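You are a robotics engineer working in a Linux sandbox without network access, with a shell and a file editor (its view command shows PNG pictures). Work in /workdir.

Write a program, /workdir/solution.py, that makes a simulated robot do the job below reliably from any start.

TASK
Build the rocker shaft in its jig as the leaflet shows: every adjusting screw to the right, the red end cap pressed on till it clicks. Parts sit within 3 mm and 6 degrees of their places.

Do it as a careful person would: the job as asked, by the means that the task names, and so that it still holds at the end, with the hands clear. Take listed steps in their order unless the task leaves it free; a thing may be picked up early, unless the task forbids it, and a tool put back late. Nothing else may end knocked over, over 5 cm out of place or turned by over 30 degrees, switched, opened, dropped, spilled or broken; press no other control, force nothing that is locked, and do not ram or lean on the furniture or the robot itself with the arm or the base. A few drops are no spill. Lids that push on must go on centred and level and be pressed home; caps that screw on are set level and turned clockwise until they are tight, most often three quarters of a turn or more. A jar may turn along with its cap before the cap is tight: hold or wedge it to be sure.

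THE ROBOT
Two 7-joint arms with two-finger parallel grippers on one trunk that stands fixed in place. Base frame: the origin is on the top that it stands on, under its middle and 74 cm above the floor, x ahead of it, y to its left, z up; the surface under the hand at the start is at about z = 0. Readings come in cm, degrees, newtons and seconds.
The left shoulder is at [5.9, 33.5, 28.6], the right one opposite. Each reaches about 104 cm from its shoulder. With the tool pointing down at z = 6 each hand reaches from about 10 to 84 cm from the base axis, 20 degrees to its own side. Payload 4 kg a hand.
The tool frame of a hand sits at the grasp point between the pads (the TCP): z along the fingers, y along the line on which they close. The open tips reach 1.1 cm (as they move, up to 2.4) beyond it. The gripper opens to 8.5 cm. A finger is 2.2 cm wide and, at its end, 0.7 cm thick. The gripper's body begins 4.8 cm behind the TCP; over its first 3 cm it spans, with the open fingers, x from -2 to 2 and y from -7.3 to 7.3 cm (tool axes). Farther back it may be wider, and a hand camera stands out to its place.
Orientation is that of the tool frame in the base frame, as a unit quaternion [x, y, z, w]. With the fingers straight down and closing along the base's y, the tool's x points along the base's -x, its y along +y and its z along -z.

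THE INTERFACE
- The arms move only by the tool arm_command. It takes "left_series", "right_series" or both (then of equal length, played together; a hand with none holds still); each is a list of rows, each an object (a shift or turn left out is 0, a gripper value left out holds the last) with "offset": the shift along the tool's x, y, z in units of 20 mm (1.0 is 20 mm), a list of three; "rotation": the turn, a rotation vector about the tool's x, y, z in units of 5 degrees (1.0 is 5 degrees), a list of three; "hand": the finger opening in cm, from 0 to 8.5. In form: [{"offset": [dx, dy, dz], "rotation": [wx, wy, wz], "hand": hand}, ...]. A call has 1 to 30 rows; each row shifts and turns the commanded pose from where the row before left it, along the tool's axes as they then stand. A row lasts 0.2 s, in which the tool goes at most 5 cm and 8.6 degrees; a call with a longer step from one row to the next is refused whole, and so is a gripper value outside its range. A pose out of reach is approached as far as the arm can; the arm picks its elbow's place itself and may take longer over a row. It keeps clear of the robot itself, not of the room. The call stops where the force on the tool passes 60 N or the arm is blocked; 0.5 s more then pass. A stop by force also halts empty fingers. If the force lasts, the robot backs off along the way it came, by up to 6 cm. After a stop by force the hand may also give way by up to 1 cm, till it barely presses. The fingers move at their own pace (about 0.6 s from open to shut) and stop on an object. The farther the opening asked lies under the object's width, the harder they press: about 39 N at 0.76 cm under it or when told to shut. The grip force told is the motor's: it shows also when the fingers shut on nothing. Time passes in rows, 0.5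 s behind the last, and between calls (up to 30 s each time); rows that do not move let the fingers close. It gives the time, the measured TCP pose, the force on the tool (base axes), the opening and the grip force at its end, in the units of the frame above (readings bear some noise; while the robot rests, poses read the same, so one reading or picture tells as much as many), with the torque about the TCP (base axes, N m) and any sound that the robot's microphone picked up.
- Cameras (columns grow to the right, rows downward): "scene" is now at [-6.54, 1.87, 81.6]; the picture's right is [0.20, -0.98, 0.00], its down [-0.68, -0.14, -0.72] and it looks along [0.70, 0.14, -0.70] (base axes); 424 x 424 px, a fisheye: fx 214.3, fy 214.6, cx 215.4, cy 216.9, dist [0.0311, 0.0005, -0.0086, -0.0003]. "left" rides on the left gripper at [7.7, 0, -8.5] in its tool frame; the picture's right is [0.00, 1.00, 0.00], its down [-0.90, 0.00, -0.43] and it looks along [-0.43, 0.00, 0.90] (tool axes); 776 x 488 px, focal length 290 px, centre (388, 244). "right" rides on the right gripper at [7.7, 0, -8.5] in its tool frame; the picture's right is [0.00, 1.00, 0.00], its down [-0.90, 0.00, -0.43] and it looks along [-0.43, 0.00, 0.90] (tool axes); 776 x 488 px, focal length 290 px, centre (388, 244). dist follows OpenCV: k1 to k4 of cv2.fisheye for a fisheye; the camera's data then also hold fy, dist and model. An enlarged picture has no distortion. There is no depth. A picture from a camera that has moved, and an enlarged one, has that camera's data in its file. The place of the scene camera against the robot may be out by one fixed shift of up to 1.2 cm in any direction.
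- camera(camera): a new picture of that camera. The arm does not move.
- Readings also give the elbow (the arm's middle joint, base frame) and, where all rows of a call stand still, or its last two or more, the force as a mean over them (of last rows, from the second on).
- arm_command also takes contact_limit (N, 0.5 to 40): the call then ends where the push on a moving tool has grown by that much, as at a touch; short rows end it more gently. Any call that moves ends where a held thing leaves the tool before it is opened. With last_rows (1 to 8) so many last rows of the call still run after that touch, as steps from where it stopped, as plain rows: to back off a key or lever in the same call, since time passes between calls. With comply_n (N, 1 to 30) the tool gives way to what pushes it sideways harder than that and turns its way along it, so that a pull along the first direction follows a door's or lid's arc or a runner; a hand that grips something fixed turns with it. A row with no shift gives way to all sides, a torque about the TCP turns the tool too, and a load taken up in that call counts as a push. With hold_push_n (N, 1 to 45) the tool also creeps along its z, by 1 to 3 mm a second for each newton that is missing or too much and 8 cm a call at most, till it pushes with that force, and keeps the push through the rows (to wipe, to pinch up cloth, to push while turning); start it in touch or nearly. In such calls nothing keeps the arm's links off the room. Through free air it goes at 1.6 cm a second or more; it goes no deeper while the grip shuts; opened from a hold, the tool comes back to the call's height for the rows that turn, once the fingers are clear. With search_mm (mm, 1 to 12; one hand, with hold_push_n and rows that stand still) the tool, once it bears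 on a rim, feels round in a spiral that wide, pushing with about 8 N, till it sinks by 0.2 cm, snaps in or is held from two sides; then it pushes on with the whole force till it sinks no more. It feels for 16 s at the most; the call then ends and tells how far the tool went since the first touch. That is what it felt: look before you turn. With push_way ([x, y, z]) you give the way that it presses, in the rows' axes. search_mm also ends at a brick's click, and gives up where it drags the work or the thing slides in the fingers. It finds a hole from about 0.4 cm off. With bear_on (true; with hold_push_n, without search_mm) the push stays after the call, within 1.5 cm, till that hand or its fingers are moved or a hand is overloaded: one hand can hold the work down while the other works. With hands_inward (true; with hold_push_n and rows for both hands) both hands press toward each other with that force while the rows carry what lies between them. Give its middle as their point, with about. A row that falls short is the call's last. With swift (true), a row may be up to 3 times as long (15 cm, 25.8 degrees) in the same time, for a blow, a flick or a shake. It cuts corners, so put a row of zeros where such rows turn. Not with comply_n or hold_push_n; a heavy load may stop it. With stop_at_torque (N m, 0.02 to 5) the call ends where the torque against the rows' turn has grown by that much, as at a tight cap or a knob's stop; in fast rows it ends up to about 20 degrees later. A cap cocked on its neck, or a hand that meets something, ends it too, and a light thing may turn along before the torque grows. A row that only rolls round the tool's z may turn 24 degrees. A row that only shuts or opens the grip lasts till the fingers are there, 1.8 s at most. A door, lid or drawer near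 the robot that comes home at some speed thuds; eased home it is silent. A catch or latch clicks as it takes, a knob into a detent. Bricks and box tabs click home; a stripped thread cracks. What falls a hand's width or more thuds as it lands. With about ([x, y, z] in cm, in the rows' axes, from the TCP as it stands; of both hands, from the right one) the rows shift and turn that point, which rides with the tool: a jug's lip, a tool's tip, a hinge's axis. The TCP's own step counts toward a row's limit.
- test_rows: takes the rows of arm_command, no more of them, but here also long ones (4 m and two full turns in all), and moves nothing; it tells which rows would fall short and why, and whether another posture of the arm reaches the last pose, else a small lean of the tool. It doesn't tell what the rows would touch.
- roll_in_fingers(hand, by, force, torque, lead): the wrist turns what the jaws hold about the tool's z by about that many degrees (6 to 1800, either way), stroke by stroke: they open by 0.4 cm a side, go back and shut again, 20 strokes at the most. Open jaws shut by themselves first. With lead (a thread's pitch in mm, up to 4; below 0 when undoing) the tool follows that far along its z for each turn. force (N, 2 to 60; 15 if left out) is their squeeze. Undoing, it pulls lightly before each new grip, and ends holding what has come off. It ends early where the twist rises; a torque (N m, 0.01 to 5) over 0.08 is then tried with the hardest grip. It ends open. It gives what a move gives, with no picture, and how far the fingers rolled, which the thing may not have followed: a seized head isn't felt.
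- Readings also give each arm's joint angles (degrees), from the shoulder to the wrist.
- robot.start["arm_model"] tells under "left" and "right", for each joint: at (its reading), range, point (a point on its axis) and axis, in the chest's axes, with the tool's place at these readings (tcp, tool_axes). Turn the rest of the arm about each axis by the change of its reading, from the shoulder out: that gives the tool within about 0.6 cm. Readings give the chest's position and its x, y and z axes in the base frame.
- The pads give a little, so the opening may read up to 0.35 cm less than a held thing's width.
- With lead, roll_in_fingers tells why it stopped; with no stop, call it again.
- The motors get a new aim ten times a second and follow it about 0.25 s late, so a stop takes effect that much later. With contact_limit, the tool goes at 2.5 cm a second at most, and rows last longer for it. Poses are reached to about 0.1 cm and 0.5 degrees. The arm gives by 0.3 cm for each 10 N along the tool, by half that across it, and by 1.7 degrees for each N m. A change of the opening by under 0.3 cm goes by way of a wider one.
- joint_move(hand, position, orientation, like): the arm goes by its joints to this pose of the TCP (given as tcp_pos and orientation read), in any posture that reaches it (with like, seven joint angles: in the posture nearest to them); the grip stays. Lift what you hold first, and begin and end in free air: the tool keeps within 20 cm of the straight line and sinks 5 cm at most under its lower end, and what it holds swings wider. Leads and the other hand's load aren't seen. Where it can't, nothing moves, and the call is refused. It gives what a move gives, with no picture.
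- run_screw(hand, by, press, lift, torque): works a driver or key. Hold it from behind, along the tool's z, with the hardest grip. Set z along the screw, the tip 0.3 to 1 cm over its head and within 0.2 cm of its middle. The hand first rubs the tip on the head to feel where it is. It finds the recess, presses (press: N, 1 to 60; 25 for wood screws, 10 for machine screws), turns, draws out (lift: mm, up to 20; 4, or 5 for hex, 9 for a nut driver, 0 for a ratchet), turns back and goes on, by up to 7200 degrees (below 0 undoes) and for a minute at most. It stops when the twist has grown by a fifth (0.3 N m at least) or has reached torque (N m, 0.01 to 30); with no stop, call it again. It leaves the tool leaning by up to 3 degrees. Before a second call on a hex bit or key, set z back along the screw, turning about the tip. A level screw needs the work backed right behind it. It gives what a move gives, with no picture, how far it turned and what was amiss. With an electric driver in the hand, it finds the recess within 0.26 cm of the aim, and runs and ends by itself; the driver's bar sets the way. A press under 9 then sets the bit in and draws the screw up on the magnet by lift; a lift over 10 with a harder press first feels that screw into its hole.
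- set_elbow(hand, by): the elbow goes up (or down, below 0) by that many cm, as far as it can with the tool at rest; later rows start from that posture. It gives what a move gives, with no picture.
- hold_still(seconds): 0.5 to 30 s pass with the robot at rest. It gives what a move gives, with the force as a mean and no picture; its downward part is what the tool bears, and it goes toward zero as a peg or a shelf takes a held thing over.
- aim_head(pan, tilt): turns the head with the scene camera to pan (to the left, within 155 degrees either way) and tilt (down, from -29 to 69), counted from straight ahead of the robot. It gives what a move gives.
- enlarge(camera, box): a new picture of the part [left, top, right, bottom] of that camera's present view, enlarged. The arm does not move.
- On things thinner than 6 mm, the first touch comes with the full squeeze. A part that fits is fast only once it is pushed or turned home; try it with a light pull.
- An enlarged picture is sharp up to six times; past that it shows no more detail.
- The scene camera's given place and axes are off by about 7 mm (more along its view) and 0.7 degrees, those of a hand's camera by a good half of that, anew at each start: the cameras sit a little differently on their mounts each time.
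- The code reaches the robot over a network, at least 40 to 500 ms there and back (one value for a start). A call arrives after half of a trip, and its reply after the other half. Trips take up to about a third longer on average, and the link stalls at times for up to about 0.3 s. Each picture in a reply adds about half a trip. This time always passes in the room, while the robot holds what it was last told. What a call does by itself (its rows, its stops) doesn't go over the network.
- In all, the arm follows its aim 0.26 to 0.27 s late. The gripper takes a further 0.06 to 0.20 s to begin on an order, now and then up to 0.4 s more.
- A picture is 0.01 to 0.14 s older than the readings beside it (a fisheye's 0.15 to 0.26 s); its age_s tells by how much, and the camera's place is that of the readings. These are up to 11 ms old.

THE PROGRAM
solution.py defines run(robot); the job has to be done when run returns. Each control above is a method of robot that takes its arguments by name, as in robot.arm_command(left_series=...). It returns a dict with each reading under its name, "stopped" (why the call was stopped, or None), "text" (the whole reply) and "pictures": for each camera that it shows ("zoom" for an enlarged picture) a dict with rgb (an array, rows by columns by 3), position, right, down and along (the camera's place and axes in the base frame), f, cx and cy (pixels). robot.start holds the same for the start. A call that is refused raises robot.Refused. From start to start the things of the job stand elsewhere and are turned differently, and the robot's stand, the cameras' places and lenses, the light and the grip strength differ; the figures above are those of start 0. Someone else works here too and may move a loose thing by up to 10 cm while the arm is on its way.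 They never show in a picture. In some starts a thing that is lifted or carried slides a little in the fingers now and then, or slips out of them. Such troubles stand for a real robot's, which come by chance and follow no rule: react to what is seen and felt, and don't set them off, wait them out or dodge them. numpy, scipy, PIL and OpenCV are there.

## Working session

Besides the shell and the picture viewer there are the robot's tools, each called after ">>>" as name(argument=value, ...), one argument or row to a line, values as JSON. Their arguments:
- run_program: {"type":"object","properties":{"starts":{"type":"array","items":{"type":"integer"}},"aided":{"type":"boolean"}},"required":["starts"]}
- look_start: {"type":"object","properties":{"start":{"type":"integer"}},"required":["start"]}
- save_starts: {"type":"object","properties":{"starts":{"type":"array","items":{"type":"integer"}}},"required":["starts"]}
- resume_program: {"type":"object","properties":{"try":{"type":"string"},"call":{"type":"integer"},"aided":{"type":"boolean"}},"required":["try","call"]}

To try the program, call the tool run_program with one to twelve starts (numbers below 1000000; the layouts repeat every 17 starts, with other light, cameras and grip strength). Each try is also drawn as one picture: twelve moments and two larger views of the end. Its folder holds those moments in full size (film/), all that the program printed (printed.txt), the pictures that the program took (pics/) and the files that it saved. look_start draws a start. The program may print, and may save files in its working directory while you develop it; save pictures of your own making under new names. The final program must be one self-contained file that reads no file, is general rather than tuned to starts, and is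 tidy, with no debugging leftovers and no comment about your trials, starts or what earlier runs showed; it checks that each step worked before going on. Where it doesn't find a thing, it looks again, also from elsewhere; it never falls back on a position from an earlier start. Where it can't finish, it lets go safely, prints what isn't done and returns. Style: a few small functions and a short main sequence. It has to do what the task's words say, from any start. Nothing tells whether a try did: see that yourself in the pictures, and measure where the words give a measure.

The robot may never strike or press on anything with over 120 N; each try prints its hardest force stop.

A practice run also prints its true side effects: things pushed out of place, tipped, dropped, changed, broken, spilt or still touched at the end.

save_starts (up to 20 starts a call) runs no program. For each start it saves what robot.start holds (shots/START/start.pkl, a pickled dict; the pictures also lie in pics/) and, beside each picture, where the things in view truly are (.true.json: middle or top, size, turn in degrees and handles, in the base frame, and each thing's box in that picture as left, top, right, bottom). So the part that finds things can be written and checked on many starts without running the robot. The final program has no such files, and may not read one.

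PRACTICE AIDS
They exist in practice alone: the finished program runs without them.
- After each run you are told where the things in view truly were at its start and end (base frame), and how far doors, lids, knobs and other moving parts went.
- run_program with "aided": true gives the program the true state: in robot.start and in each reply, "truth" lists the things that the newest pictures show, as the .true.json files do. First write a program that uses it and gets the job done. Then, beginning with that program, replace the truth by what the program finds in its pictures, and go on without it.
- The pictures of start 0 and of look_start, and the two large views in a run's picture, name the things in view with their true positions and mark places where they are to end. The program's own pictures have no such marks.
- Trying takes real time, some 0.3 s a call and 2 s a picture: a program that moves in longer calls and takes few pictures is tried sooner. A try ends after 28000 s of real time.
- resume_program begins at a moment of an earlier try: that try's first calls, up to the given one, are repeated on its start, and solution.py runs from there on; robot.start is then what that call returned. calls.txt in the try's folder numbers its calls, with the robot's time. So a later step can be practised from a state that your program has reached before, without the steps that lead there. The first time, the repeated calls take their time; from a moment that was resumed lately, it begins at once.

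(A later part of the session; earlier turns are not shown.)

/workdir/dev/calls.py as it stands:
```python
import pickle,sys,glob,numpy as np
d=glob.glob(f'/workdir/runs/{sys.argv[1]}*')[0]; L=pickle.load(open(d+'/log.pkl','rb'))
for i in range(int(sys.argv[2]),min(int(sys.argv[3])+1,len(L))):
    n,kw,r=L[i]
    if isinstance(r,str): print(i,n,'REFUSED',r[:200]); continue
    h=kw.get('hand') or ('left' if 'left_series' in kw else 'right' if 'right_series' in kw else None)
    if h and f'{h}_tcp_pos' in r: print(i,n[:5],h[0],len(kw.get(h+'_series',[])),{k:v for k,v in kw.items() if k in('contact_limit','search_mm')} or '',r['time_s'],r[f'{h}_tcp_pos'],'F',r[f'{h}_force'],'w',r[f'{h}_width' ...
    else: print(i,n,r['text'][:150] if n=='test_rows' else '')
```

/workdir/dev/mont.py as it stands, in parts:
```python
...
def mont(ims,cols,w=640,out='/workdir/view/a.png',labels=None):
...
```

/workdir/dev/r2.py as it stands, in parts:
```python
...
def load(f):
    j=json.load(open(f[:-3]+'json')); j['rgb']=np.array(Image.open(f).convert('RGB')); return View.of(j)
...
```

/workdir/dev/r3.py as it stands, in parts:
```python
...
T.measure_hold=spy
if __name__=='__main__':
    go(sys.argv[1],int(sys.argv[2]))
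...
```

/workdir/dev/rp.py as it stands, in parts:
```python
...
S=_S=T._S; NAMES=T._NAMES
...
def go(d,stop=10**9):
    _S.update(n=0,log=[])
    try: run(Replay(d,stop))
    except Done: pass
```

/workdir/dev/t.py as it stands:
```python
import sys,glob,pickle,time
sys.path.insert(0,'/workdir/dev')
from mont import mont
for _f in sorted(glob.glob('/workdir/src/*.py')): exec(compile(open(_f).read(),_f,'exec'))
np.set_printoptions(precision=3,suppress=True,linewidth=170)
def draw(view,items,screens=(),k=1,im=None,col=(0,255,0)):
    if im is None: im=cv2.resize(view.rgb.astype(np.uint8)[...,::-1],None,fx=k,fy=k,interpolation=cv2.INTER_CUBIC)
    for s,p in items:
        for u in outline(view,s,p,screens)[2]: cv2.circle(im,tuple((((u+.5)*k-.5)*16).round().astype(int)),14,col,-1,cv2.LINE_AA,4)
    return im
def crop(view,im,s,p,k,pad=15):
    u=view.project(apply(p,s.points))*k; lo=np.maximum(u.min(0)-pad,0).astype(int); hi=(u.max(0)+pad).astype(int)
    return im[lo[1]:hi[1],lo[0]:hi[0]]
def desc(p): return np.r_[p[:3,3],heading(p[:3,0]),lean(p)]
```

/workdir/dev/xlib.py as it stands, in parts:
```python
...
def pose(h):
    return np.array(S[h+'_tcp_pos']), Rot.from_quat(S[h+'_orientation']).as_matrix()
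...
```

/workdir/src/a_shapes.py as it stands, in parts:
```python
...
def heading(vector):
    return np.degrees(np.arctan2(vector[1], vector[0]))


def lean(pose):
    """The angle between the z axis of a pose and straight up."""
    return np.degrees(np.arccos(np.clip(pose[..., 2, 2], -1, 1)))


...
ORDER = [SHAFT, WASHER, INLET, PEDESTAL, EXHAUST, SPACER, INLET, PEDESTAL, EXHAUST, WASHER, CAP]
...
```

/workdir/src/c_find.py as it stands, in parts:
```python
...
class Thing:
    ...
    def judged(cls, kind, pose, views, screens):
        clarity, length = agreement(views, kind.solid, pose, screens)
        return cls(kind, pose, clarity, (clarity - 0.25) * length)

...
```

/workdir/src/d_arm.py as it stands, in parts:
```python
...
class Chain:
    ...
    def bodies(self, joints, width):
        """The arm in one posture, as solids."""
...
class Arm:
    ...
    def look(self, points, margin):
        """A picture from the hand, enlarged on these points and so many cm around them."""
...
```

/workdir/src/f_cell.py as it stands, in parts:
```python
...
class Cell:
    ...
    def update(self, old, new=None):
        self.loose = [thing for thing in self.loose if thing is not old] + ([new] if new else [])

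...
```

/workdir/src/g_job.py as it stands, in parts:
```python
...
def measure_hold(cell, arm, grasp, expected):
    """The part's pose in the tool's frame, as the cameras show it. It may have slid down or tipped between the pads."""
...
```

>>> run_program(
  starts=[0,17,4,6],
  aided=true,
)

```text
start 0: the program ran to its end; ended at 926 s after 522 calls; force stops 0; side effects: none; picture: runs/017_start0/film.png
truly, at the start (base frame, cm): rocker shaft middle [49.6, 12.1, 9.1], turned -109.0 degrees; thrust washer middle [36.8, -16.6, 1.8], turned -107.0 degrees; inlet rocker middle [20.8, 23.2, 0.8], turned -66.0 degrees; rocker pedestal middle [34.6, 28.9, 1.0], turned -77.0 degrees; exhaust rocker middle [23.4, -17.8, 0.8], turned -171.0 degrees; spacer tube middle [51.5, 21.0, 1.1], turned -46.0 degrees; inlet rocker middle [38.6, 19.3, 0.8], turned -9.0 degrees; rocker pedestal middle [15.1, 2.6, 1.0], turned -104.0 degrees; exhaust rocker middle [12.3, -22.7, 0.8], turned -101.0 degrees; thrust washer middle [35.2, -21.9, 1.8], turned -107.0 degrees; end cap middle [30.1, -8.8, 0.7], turned -115.0 degrees; shaft holder middle [49.6, 12.1, 1.5], turned -109.0 degrees; leaflet middle [55.4, -19.6, 13.3], turned -89.0 degrees; washer holder middle [36.0, -19.3, 1.1], turned -107.0 degrees
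truly, at the end (base frame, cm): rocker shaft middle [29.5, 16.6, 1.7], turned 173.0 degrees; thrust washer middle [28.7, 11.1, 2.4], turned 168.0 degrees; inlet rocker middle [30.6, 4.5, 4.8], turned -89.0 degrees; rocker pedestal middle [30.9, 4.2, 6.6], turned -94.0 degrees; exhaust rocker middle [26.6, 27.6, 0.8], turned 149.0 degrees; spacer tube middle [30.6, 27.1, 1.1], turned 56.0 degrees; inlet rocker middle [29.4, 12.2, 2.1], turned 172.0 degrees; rocker pedestal middle [30.1, 15.2, 1.9], turned 119.0 degrees; exhaust rocker middle [7.3, -26.0, 0.8], turned -81.0 degrees; thrust washer middle [35.2, -22.0, 1.8], turned -107.0 degrees; end cap middle [30.1, -8.8, 0.7], turned -115.0 degrees; shaft holder middle [49.5, 12.1, 1.5], turned -109.0 degrees
inlet rocker: the inlet rocker is no longer where it was seen; trying again
pedestal: the pedestal is no longer where it was seen; trying again
pedestal: the pedestal is no longer where it was seen; trying again
haust rocker: stopped in row 2 (left hand): the held thing left the tool; the commanded pose is now the measured one; trying again
exhaust rocker: the exhaust rocker has moved; trying again
exhaust rocker: the fingers met something at the exhaust rocker; trying again
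exhaust rocker: the arm has no free way; trying again
exhaust rocker: the arm has no free way; trying again
exhaust rocker: the arm has no free way; trying again
exhaust rocker: the arm has no free way; trying again
Not done: the arm has no free way.
  File "solution.py", line 1000, in send
    raise Setback("the arm has no free way")
<run_path>.Setback: the arm has no free way

start 17: the program ran to its end; ended at 839 s after 457 calls; force stops 0; side effects: none; picture: runs/017_start17/film.png
truly, at the start (base frame, cm): rocker shaft middle [49.6, 12.0, 9.1], turned -109.0 degrees; thrust washer middle [36.8, -16.6, 1.8], turned -107.0 degrees; inlet rocker middle [20.8, 23.2, 0.8], turned -66.0 degrees; rocker pedestal middle [34.6, 28.9, 1.0], turned -77.0 degrees; exhaust rocker middle [23.4, -17.8, 0.8], turned -171.0 degrees; spacer tube middle [51.6, 20.9, 1.1], turned -46.0 degrees; inlet rocker middle [38.6, 19.3, 0.8], turned -9.0 degrees; rocker pedestal middle [15.1, 2.5, 1.0], turned -104.0 degrees; exhaust rocker middle [12.3, -22.7, 0.8], turned -101.0 degrees; thrust washer middle [35.2, -22.0, 1.8], turned -107.0 degrees; end cap middle [30.1, -8.9, 0.7], turned -116.0 degrees; shaft holder middle [49.6, 12.0, 1.5], turned -109.0 degrees; leaflet middle [55.4, -19.6, 13.3], turned -89.0 degrees; washer holder middle [36.0, -19.3, 1.1], turned -107.0 degrees
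truly, at the end (base frame, cm): rocker shaft middle [31.0, 4.0, 10.1], turned -121.0 degrees; thrust washer middle [31.0, 4.0, 4.5], turned -113.0 degrees; inlet rocker middle [31.0, 4.5, 12.9], turned -90.0 degrees; rocker pedestal middle [31.8, 4.0, 14.7], turned -90.0 degrees; exhaust rocker middle [30.9, 4.3, 9.1], turned -92.0 degrees; spacer tube middle [31.0, 4.0, 11.0], turned -43.0 degrees; inlet rocker middle [30.9, 4.5, 5.5], turned -92.0 degrees; rocker pedestal middle [31.8, 4.0, 7.3], turned -92.0 degrees; exhaust rocker middle [30.9, 4.2, 16.5], turned -90.0 degrees; thrust washer middle [31.0, 4.0, 17.5], turned -107.0 degrees; end cap middle [31.0, 4.0, 18.5], turned -116.0 degrees
pedestal: the pedestal is no longer where it was seen; trying again
nlet rocker: stopped in row 8 (right hand): the held thing left the tool; the commanded pose is now the measured one; trying again
let rocker: stopped in row 10 (right hand): the held thing left the tool; the commanded pose is now the measured one; trying again
nlet rocker: stopped in row 9 (right hand): the held thing left the tool; the commanded pose is now the measured one; trying again
The rocker shaft is built.

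start 4: the program ran to its end; ended at 66 s after 33 calls; force stops 0; side effects: none; picture: runs/017_start4/film.png
truly, at the start (base frame, cm): rocker shaft middle [35.9, -0.8, 9.1], turned -54.0 degrees; thrust washer middle [38.4, -15.4, 1.8], turned -44.0 degrees; inlet rocker middle [3.3, 12.4, 0.8], turned 28.0 degrees; rocker pedestal middle [-6.4, -11.6, 1.0], turned -177.0 degrees; exhaust rocker middle [17.5, -28.0, 0.8], turned -47.0 degrees; inlet rocker middle [1.0, -19.2, 0.8], turned -5.0 degrees; rocker pedestal middle [32.5, -34.3, 1.0], turned -61.0 degrees; exhaust rocker middle [32.0, -49.6, 0.8], turned 1.0 degrees; thrust washer middle [42.5, -19.2, 1.8], turned -44.0 degrees; end cap middle [44.6, -27.5, 0.7], turned 171.0 degrees; leaflet middle [65.8, -13.6, 13.3], turned -31.0 degrees; shaft holder middle [35.9, -0.8, 1.5], turned -54.0 degrees; washer holder middle [40.5, -17.3, 1.1], turned -44.0 degrees
truly, at the end (base frame, cm): rocker shaft middle [35.9, -0.8, 9.1], turned -54.0 degrees; thrust washer middle [38.4, -15.4, 1.8], turned -44.0 degrees; inlet rocker middle [3.3, 12.4, 0.8], turned 28.0 degrees; rocker pedestal middle [-6.4, -11.6, 1.0], turned -177.0 degrees; exhaust rocker middle [17.5, -28.0, 0.8], turned -47.0 degrees; spacer tube middle [9.6, -15.0, 1.1], turned -173.0 degrees; inlet rocker middle [1.0, -19.2, 0.8], turned -5.0 degrees; rocker pedestal middle [32.5, -34.3, 1.0], turned -61.0 degrees; exhaust rocker middle [32.0, -49.6, 0.8], turned 1.0 degrees; thrust washer middle [42.5, -19.2, 1.8], turned -44.0 degrees; end cap middle [44.6, -27.5, 0.7], turned 171.0 degrees
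Not done: the arm took another posture.

start 6: the program ran to its end; ended at 541 s after 340 calls; force stops 0; side effects: none; picture: runs/017_start6/film.png
truly, at the start (base frame, cm): rocker shaft middle [48.4, 14.6, 9.1], turned -112.0 degrees; thrust washer middle [41.6, -7.3, 1.8], turned -83.0 degrees; inlet rocker middle [7.6, 19.9, 0.8], turned 30.0 degrees; rocker pedestal middle [14.5, 8.6, 1.0], turned 94.0 degrees; exhaust rocker middle [26.0, -26.9, 0.8], turned 85.0 degrees; spacer tube middle [20.5, 20.2, 1.1], turned 26.0 degrees; inlet rocker middle [35.2, 15.3, 0.8], turned 28.0 degrees; rocker pedestal middle [22.8, -18.4, 1.0], turned 68.0 degrees; exhaust rocker middle [33.7, -39.6, 0.8], turned -15.0 degrees; thrust washer middle [42.4, -12.8, 1.8], turned -83.0 degrees; end cap middle [33.3, -16.1, 0.7], turned 136.0 degrees; leaflet middle [61.3, -23.9, 13.3], turned -92.0 degrees; shaft holder middle [48.4, 14.6, 1.5], turned -112.0 degrees; washer holder middle [42.0, -10.0, 1.1], turned -83.0 degrees
truly, at the end (base frame, cm): rocker shaft middle [31.0, -1.0, 10.1], turned -123.0 degrees; thrust washer middle [31.0, -1.0, 4.5], turned -90.0 degrees; inlet rocker middle [30.9, -0.5, 12.9], turned -90.0 degrees; rocker pedestal middle [31.8, -1.0, 7.3], turned -90.0 degrees; exhaust rocker middle [30.9, -0.7, 9.1], turned -90.0 degrees; spacer tube middle [31.0, -1.0, 11.0], turned 30.0 degrees; inlet rocker middle [30.9, -0.5, 5.5], turned -90.0 degrees; rocker pedestal middle [31.8, -1.0, 14.7], turned -90.0 degrees; exhaust rocker middle [30.9, -0.7, 16.5], turned -90.0 degrees; thrust washer middle [31.0, -1.0, 17.5], turned -82.0 degrees; end cap middle [31.0, -1.0, 18.5], turned 137.0 degrees
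The rocker shaft is built.
```

```bash
cd /workdir; grep -v "^\[[0-9 s]*\] choose_job\|take w" runs/017_start0/dev.txt | sed -n 5,48p | sed "s/'jig', 'wall', 'leaflet', 'bin', 'shaft holder', 'washer holder'//; s/  */ /g; s/the force on the tool changed by as much.*/contact/" | cut -c1-185
```

```text
[67 147s] examine shaft [49.54 12. 9.1 70.69 0. ] c0.59 TRUE [49.6, 12.1, 9.1] -109.0 0 (0.1)
[78 160s] measure_hold w1.57 d[-0.12 0.05 -0.08] rot[-0.18 -0.18 0. ] part [30.81 4.13 13.84 59.84 0.14] TRUE [30.9, 4.2, 13.8] -120.0 0 (0.2)
[86 171s] lower True tcp [31.08 3.79 16.36] (0.2)
[90 175s] on_shaft shaft [ 30.96 3.98 10.11 -90.17 0.05] c0.67 TRUE [31.0, 4.0, 10.1] -121.0 0 dz 0.01 dyaw -0.0 each [0.71, 0.62] (0.2)
[96 188s] examine washer [ 36.76 -16.61 1.8 0. 0. ] c0.53 TRUE [36.8, -16.6, 1.8] -107.0 0 (0.1)
[105 200s] measure_hold w2.74 d[ 0.04 -0.04 -0.04] rot[ 0.05 -0.4 -0. ] part [30.95 3.88 20.19 0.3 0.28] TRUE [31.0, 3.9, 20.2] -105.0 1 (0.1)
[109 209s] lower True tcp [31.11 3.93 13.91] (0.1)
[113 213s] on_shaft washer [ 30.94 3.99 4.55 -90.17 0.24] c0.64 TRUE [31.0, 4.0, 4.5] -102.0 0 dz 0.05 dyaw 0.0 each [0.64, 0.65] (0.7)
[120 229s] >>> inlet rocker: the inlet rocker is no longer where it was seen; trying again
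[135 246s] survey [] exh[ 23 -18 1] ped[14 3 1] exh[ 12 -23 1] ped[34 29 1] inl[39 19 1] end[30 -9 1] spa[52 21 1] inl[21 23 1] was[ 35 -22 2] (5.1)
[136 246s] on_shaft inlet rocker [ 30.95 3.98 5.45 164.93 0.05] c0.34 TRUE [38.6, 19.3, 0.8] -9.0 0 dz -0.05 dyaw -104.9 each [0.34] (1.1)
[143 267s] examine inlet rocker [39.07 19.3 0.8 -9.85 0. ] c0.66 TRUE [38.6, 19.3, 0.8] -9.0 0 (0.6)
[154 283s] measure_hold w2.51 d[-0.05 0.02 -0.17] rot[ 0.05 0.11 -0.18] part [ 31.1 3.82 20.96 -89.82 0.15] TRUE [31.0, 4.3, 20.9] -89.0 0 (0.1)
[158 292s] lower True tcp [30.91 4.21 14.65] (0.2)
[162 296s] on_shaft inlet rocker [ 30.98 3.96 5.52 -98.64 0.36] c0.60 TRUE [31.0, 4.5, 5.5] -99.0 0 dz 0.02 dyaw -8.5 each [0.58, 0.62] (2.2)
[170 314s] >>> pedestal: the pedestal is no longer where it was seen; trying again
[186 334s] survey [] exh[ 23 -18 1] ped[14 3 1] exh[ 12 -23 1] ped[34 29 1] end[30 -9 1] spa[52 21 1] inl[21 23 1] was[ 35 -22 2] (5.1)
[187 334s] on_shaft pedestal [ 30.95 3.99 7.29 -84.48 0.1 ] c0.36 TRUE [15.1, 2.6, 1.0] -104.0 0 dz -0.01 dyaw 5.7 each [0.36] (0.4)
[194 353s] >>> pedestal: the pedestal is no longer where it was seen; trying again
[209 369s] survey [] exh[ 23 -18 1] ped[14 3 1] exh[ 12 -23 1] ped[34 29 1] end[30 -9 1] inl[21 23 1] spa[52 21 1] was[ 35 -22 2] (5.1)
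[210 369s] on_shaft pedestal [ 30.95 3.99 7.29 -84.28 0.16] c0.37 TRUE [15.1, 2.6, 1.0] -104.0 0 dz -0.01 dyaw 5.9 each [0.37] (0.4)
[218 392s] examine pedestal [ 14.29 2.66 1. -104.43 0. ] c0.60 TRUE [15.1, 2.6, 1.0] -104.0 0 (0.3)
[228 406s] measure_hold w4.41 d[ 0.15 -0. 0.14] rot[-0.06 9.48 -1.23] part [ 30.85 4.04 21. -89.07 9.2 ] TRUE [31.6, 4.0, 21.1] -90.0 1 (0.5)
[236 418s] arm_command STOP stopped in row 6 (right hand): contact
[238 419s] measure_hold w4.41 d[ 0.24 -0.01 -0.05] rot[-0.67 6.68 -0.92] part [ 30.98 4.11 21.01 -90.3 2.65] TRUE [31.8, 3.9, 21.0] -92.0 9 (0.1)
[244 428s] lower True tcp [31.8 4.45 18.63] (0.7)
[248 433s] on_shaft pedestal [ 30.95 3.97 9.4 -86.65 0.2 ] c0.20 TRUE [30.1, 15.2, 1.9] 120.0 96 dz 2.10 dyaw 3.5 each [0.18, 0.23] (0.7)
[258 455s] examine exhaust rocker [ 23.14 -17.94 0.8 -171.33 0. ] c0.64 TRUE [23.4, -17.8, 0.8] -171.0 0 (0.5)
[268 470s] measure_hold w2.55 d[0.08 0.05 0.23] rot[ 0.5 -0.83 0.31] part [ 30.83 3.84 20.46 -90.46 1.29] TRUE [30.8, 4.2, 20.4] -90.0 1 (0.1)
[274 480s] lower True tcp [31.04 4.25 17.14] (0.1)
[275 482s] arm_command STOP None ['heard: thud']
[278 483s] on_shaft exhaust rocker [ 30.95 3.99 9.2 -160.04 0.16] c0.18 TRUE [18.1, 17.0, 0.8] 11.0 180 dz 0.10 dyaw -69.9 each [0.22, 0.15] (1.9)
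[284 495s] examine spacer [51.54 20.9 1.1 0. 0. ] c0.58 TRUE [51.5, 21.0, 1.1] -46.0 0 (0.1)
[296 512s] measure_hold w2.28 d[0.1 0.09 0.01] rot[ 0.57 1.69 -0. ] part [31.04 4.25 20.98 0.1 1.51] TRUE [31.1, 4.3, 21.0] -46.0 1 (0.1)
[304 525s] lower True tcp [31.01 3.88 13.93] (0.1)
[308 529s] on_shaft spacer [ 30.94 3.95 14.29 -90.17 0.05] c0.18 TRUE [29.9, 26.9, 1.2] 60.0 90 dz 3.29 dyaw -0.0 each [0.15, 0.22] (0.4)
[317 551s] examine inlet rocker [ 21.03 22.68 0.8 -66.37 0.42] c0.66 TRUE [20.8, 23.2, 0.8] -66.0 0 (1.1)
[326 565s] measure_hold w2.51 d[0.03 0.06 0.06] rot[-0.33 -0.01 0.01] part [ 30.96 4.11 20.63 -90.5 0.39] TRUE [31.0, 4.7, 20.5] -90.0 1 (0.1)
[334 578s] lower True tcp [30.97 3.91 14.52] (0.1)
[338 582s] on_shaft inlet rocker [ 30.93 3.94 12.81 -159.99 0.16] c0.22 TRUE [30.9, 4.4, 4.8] -89.0 0 dz -0.09 dyaw -69.8 each [0.23, 0.2] (1.8)
[344 594s] examine pedestal [ 33.81 28.64 1. -77.16 0. ] c0.58 TRUE [34.6, 28.9, 1.0] -77.0 0 (0.3)
[353 608s] measure_hold w3.8 d[0.16 0.08 0.01] rot[-0.81 7.96 -1.12] part [ 31.06 3.72 20.85 -88.95 8.21] TRUE [31.6, 3.8, 20.6] -90.0 5 (0.1)
[357 616s] lower True tcp [33.42 3.89 15.69] (0.1)
[361 620s] on_shaft pedestal [ 30.94 3.98 17.15 -90.01 0.16] c0.20 TRUE [30.9, 4.2, 6.6] -94.0 0 dz 2.45 dyaw 0.2 each [0.17, 0.25] (0.4)
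```

View /workdir/runs/017_start0/film.png

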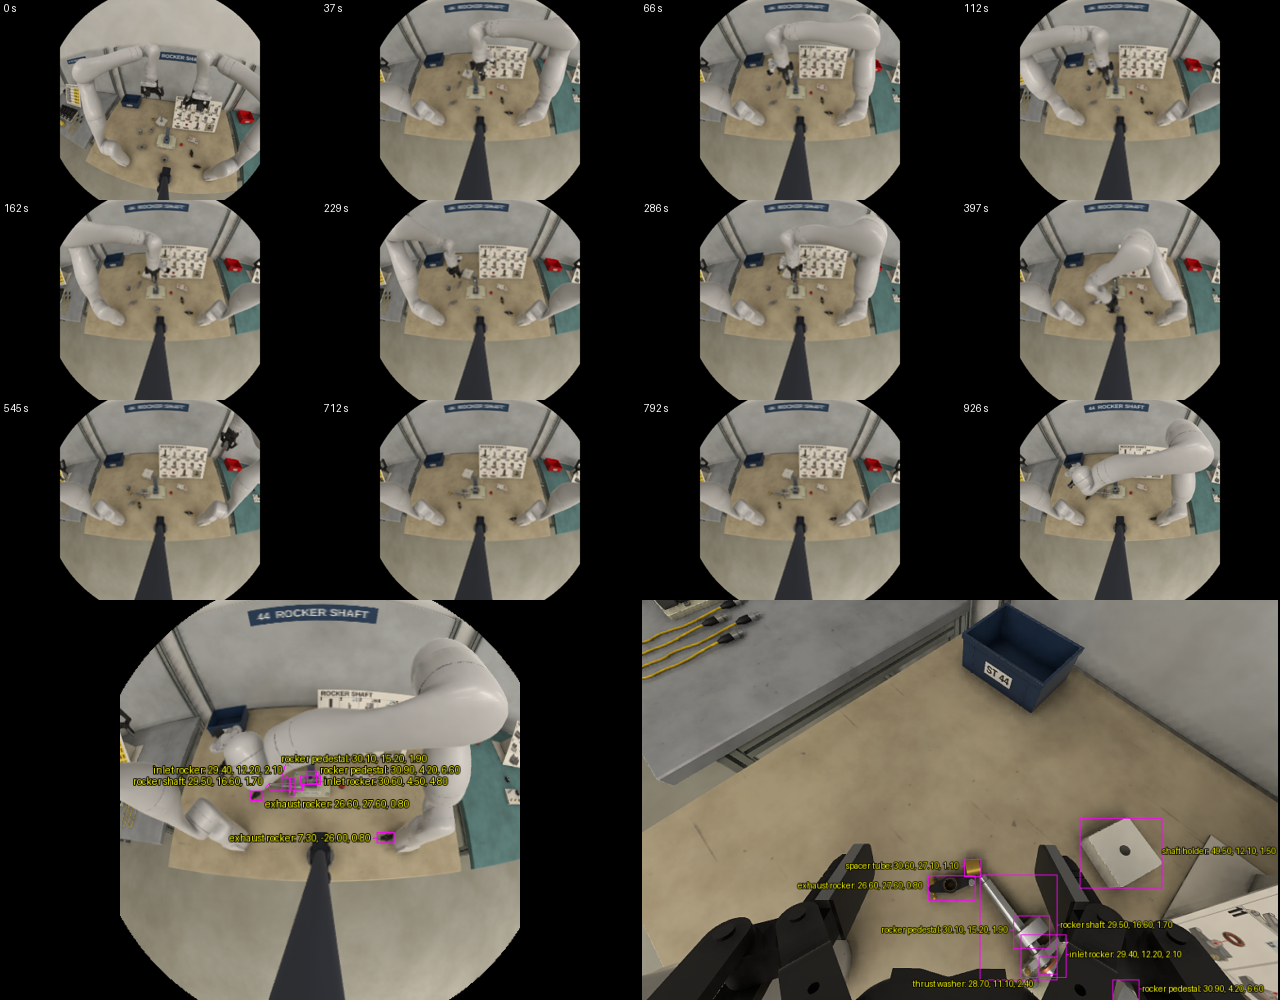

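```bash
cd /workdir/dev; python3 calls.py 017_start0 226 247 | cut -c1-120; python3 calls.py 017_start0 157 160| cut -c1-120; cat > grab.py <<'EOF'
"""replay runs, keep the inputs of the perception steps in /workdir/cases/<run>.pkl"""
from rp import *
import rp, os, io
CONST={n:v for n,v in T.__dict__.items() if isinstance(v,(Kind,Solid))}
CONST.update({n+'.solid':v.solid for n,v in list(CONST.items()) if isinstance(v,Kind)})
IDS={id(v):n for n,v in CONST.items()}
class P(pickle.Pickler):
    def persistent_id(s,o): return IDS.get(id(o)) or ('robot' if type(o).__name__ in('_Rec','Replay','Plan') else None)
class U(pickle.Unpickler):
    def persistent_load(s,n): return CONST.get(n)
def dumps(o): b=io.BytesIO(); P(b).dump(o); return b.getvalue()
def loads(b): return U(io.BytesIO(b)).load()
class Tape(Replay):
    def __init__(s,d,i): super().__init__(d); s.i=i
def cases(pattern,name,kind=None):
    """yields (run, call, args with a robot that replays from there, truth)"""
    for f in sorted(glob.glob(f'/workdir/cases/{pattern}*.pkl')):
        run_=os.path.basename(f)[:-4]; tape=None
        for n,i,k,b in pickle.load(open(f,'rb')):
            if n==name and (kind is None or k==kind):
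                a=loads(b); tape=tape or Tape(run_,i); tape.i=i; a[0].robot=tape
                for arm in a[0].arms: arm.robot=tape
                tr=tape.log[i+1][2].get('truth') or []
                yield run_,i,a,(tr['things'] if isinstance(tr,dict) else tr)
def true_pose(tr,kind,near):
    c=[x for x in tr if NAMES.get(x['name']) is kind]
    return min(c,key=lambda x:norm(np.subtract(x['centre'],near))) if c else None
if __name__=='__main__':
    os.makedirs('/workdir/cases',exist_ok=True); C=[]
    def hook(name,kind):
        f=getattr(T,name)
        def g(*a,**k):
            cell=a[0]; keep=cell.head.rgb; cell.head.rgb=np.zeros((1,1,3))
            C.append((name,S['n'],kind(*a).name,dumps(a))); cell.head.rgb=keep
            return f(*a,**k)
        setattr(T,name,g)
    hook('examine',lambda c,a,t:t.kind); hook('measure_hold',lambda c,a,g,*e:g.thing.kind); hook('on_shaft',lambda c,i,*v:ORDER[i])
    for d in sys.argv[1:]:
        C.clear(); S['out']=open('/dev/null','w'); go(d); pickle.dump(C,open(f'/workdir/cases/{d}.pkl','wb')); sys.stdout.write(f"{d} {len(C)} {S['n']}\n")
EOF
export OMP_NUM_THREADS=1; (python3 grab.py 017_start0 | tail -1 & python3 grab.py 017_start17 017_start6 | grep ^017; wait); du -sh ../cases
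```

```text
226 arm_c r 3  402.5 [15.29, 2.88, 5.52] F [-0.3, 0.0, -0.6] w 4.41 38.2 
227 arm_c r 13  405.9 [31.65, 4.37, 22.87] F [-0.5, -0.1, -0.5] w 4.41 38.2 
228 enlarge 
229 arm_c r 2  408.0 [31.73, 4.63, 21.79] F [0.0, 0.3, -0.3] w 4.41 38.8 
230 arm_c r 1  409.0 [31.68, 4.62, 21.76] F [-0.2, -0.3, -0.2] w 4.41 38.3 
231 arm_c r 1  409.9 [31.68, 4.62, 21.76] F [0.0, -0.4, -0.7] w 4.41 38.3 
232 arm_c r 1  410.9 [31.68, 4.5, 21.74] F [-0.2, 0.2, -0.8] w 4.41 38.5 
233 arm_c r 1  411.9 [31.79, 4.62, 21.84] F [0.3, -0.3, -0.5] w 4.41 38.1 
234 arm_c r 1  412.9 [31.78, 4.61, 21.82] F [0.5, 0.4, -0.4] w 4.41 39.0 
235 arm_c r 9 {'contact_limit': 9} 415.5 [31.79, 4.55, 20.8] F [0.1, -0.1, 0.0] w 4.41 38.5 
236 arm_c r 6 {'contact_limit': 12} 417.6 [31.78, 4.55, 19.63] F [-0.5, 0.9, -2.4] w 4.41 38.4 stopped in row 6 (right h
237 arm_c r 5  419.3 [31.79, 4.54, 22.68] F [0.5, 0.6, -1.7] w 4.41 38.5 
238 enlarge 
239 arm_c r 1  420.8 [31.72, 4.38, 21.76] F [0.7, 0.7, 3.2] w 4.41 38.4 
240 arm_c r 1  421.8 [31.74, 4.31, 21.72] F [0.6, 1.2, 3.2] w 4.41 38.9 
241 arm_c r 1  422.8 [31.74, 4.35, 21.71] F [0.1, -0.2, 3.9] w 4.41 38.9 
242 arm_c r 1  423.8 [31.77, 4.31, 21.69] F [0.3, 0.9, 4.7] w 4.41 38.7 
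243 arm_c r 9 {'contact_limit': 9} 426.4 [31.92, 4.47, 20.92] F [-0.2, 2.1, 7.2] w 4.41 38.4 
244 arm_c r 6 {'contact_limit': 12} 428.3 [31.8, 4.45, 18.63] F [-0.5, -0.1, 6.6] w 4.41 38.8 
245 arm_c r 4  431.6 [31.8, 4.44, 18.59] F [0.0, -0.2, 0.7] w 5.01 0.1 
246 arm_c r 4  433.2 [32.0, 4.24, 26.25] F [-0.8, 0.3, -0.2] w 5.01 0.1 
247 enlarge 
157 arm_c r 9 {'contact_limit': 9} 288.5 [30.81, 4.08, 20.26] F [1.4, -0.2, -1.6] w 2.51 39.0 
158 arm_c r 15 {'contact_limit': 12} 292.3 [30.91, 4.21, 14.65] F [0.7, 0.0, -0.8] w 2.51 38.1 
159 arm_c r 4  294.2 [30.9, 4.2, 14.64] F [0.5, -0.1, 0.1] w 3.04 0.2 
160 arm_c r 5  296.0 [30.81, 3.9, 26.38] F [0.5, 0.1, -0.3] w 3.04 0.2 
017_start0 42 522
017_start17 44 457
017_start6 33 340
1.3G	../cases
```

```bash
cd /workdir/dev; sed -i 's/cell=a\[0\]; keep=cell.head.rgb; cell.head.rgb=np.zeros((1,1,3))/cell=a[0]; keep=cell.head.rgb; cell.head.rgb=np.zeros((1,1,3))\n            for arm in cell.arms: arm.camera.rgb=np.zeros((488,776,0))/' grab.py; cat > e1.py <<'EOF'
from grab import *
M=T.measure_hold.__closure__[0].cell_contents if False else None
ims=[];lab=[]
S['out']=open('/dev/null','w')
for run_,i,a,tr in cases(sys.argv[1],'measure_hold',sys.argv[2] if sys.argv[2]!='-' else None):
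    cell,arm,g,e=a[:4]; look=arm.look; got=[]
    arm.look=lambda *x: got.append(look(*x)) or got[-1]
    t0=time.time(); r=T.measure_hold(*a); k=g.thing.kind; t=Thing.judged(k,arm.pose@r,got,cell.bodies()); x=true_pose(tr,k,t.middle)
    d=t.middle-x['centre']; tilt=min(lean(t.pose),180-lean(t.pose))
    bad=norm(d[:2])>.15 or abs(tilt-x['tilt'])>1.5 or t.clarity<.45
    if bad or len(sys.argv)>3:
        sys.stdout.write(f"{len(ims)} {run_} {i} {k.name[:7]} w{g.width} lean{180-lean(arm.pose):.0f} d{d.round(2)} tilt {tilt:.1f}/{x['tilt']} yaw {heading(t.pose[:3,0]):.0f}/{x['yaw']} c{t.clarity:.2f} {time.time()-t0:.1f}s\n")
        ims.append(draw(got[0],[t.body],cell.bodies(),k=1))
if ims: mont(ims[:12],3,560)
EOF
python3 e1.py '017*' - 
```

```text
0 017_start0 227 pedesta w4.4 lean20 d[ 0.06  0.05 -0.1 ] tilt 9.2/1 yaw -89/-90.0 c0.56 0.5s
1 017_start0 237 pedesta w4.4 lean29 d[-0.01  0.2   0.02] tilt 2.7/9 yaw -90/-92.0 c0.59 0.1s
2 017_start0 325 inlet r w2.55 lean1 d[-0.11 -0.1   0.13] tilt 0.4/1 yaw -90/-90.0 c0.63 0.1s
3 017_start0 352 pedesta w3.8 lean0 d[ 0.26 -0.06  0.37] tilt 8.2/5 yaw -89/-90.0 c0.57 0.1s
4 017_start0 498 exhaust w7.1 lean45 d[-0.1  -0.12  0.27] tilt 88.0/90 yaw 135/135.0 c0.55 0.1s
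5 017_start17 148 pedesta w3.8 lean0 d[0.23 0.04 0.27] tilt 4.4/1 yaw -90/-91.0 c0.60 0.1s
6 017_start17 347 pedesta w3.8 lean0 d[0.25 0.04 0.22] tilt 4.3/0 yaw -90/-91.0 c0.59 0.1s
7 017_start6 96 washer w2.78 lean0 d[ 0.21 -0.19  0.37] tilt 2.6/2 yaw 0/-83.0 c0.66 0.1s
8 017_start6 139 pedesta w3.8 lean0 d[-0.1  -0.03  0.12] tilt 2.8/0 yaw -90/-90.0 c0.53 0.1s
9 017_start6 169 exhaust w2.55 lean0 d[-0.1  -0.13  0.16] tilt 0.2/0 yaw -90/-90.0 c0.73 0.1s
10 017_start6 194 spacer w2.28 lean0 d[-0.02 -0.04  0.09] tilt 2.4/0 yaw -0/26.0 c0.63 0.1s
11 017_start6 250 pedesta w3.8 lean0 d[-0.12 -0.01  0.26] tilt 2.5/0 yaw -89/-88.0 c0.57 0.1s
```

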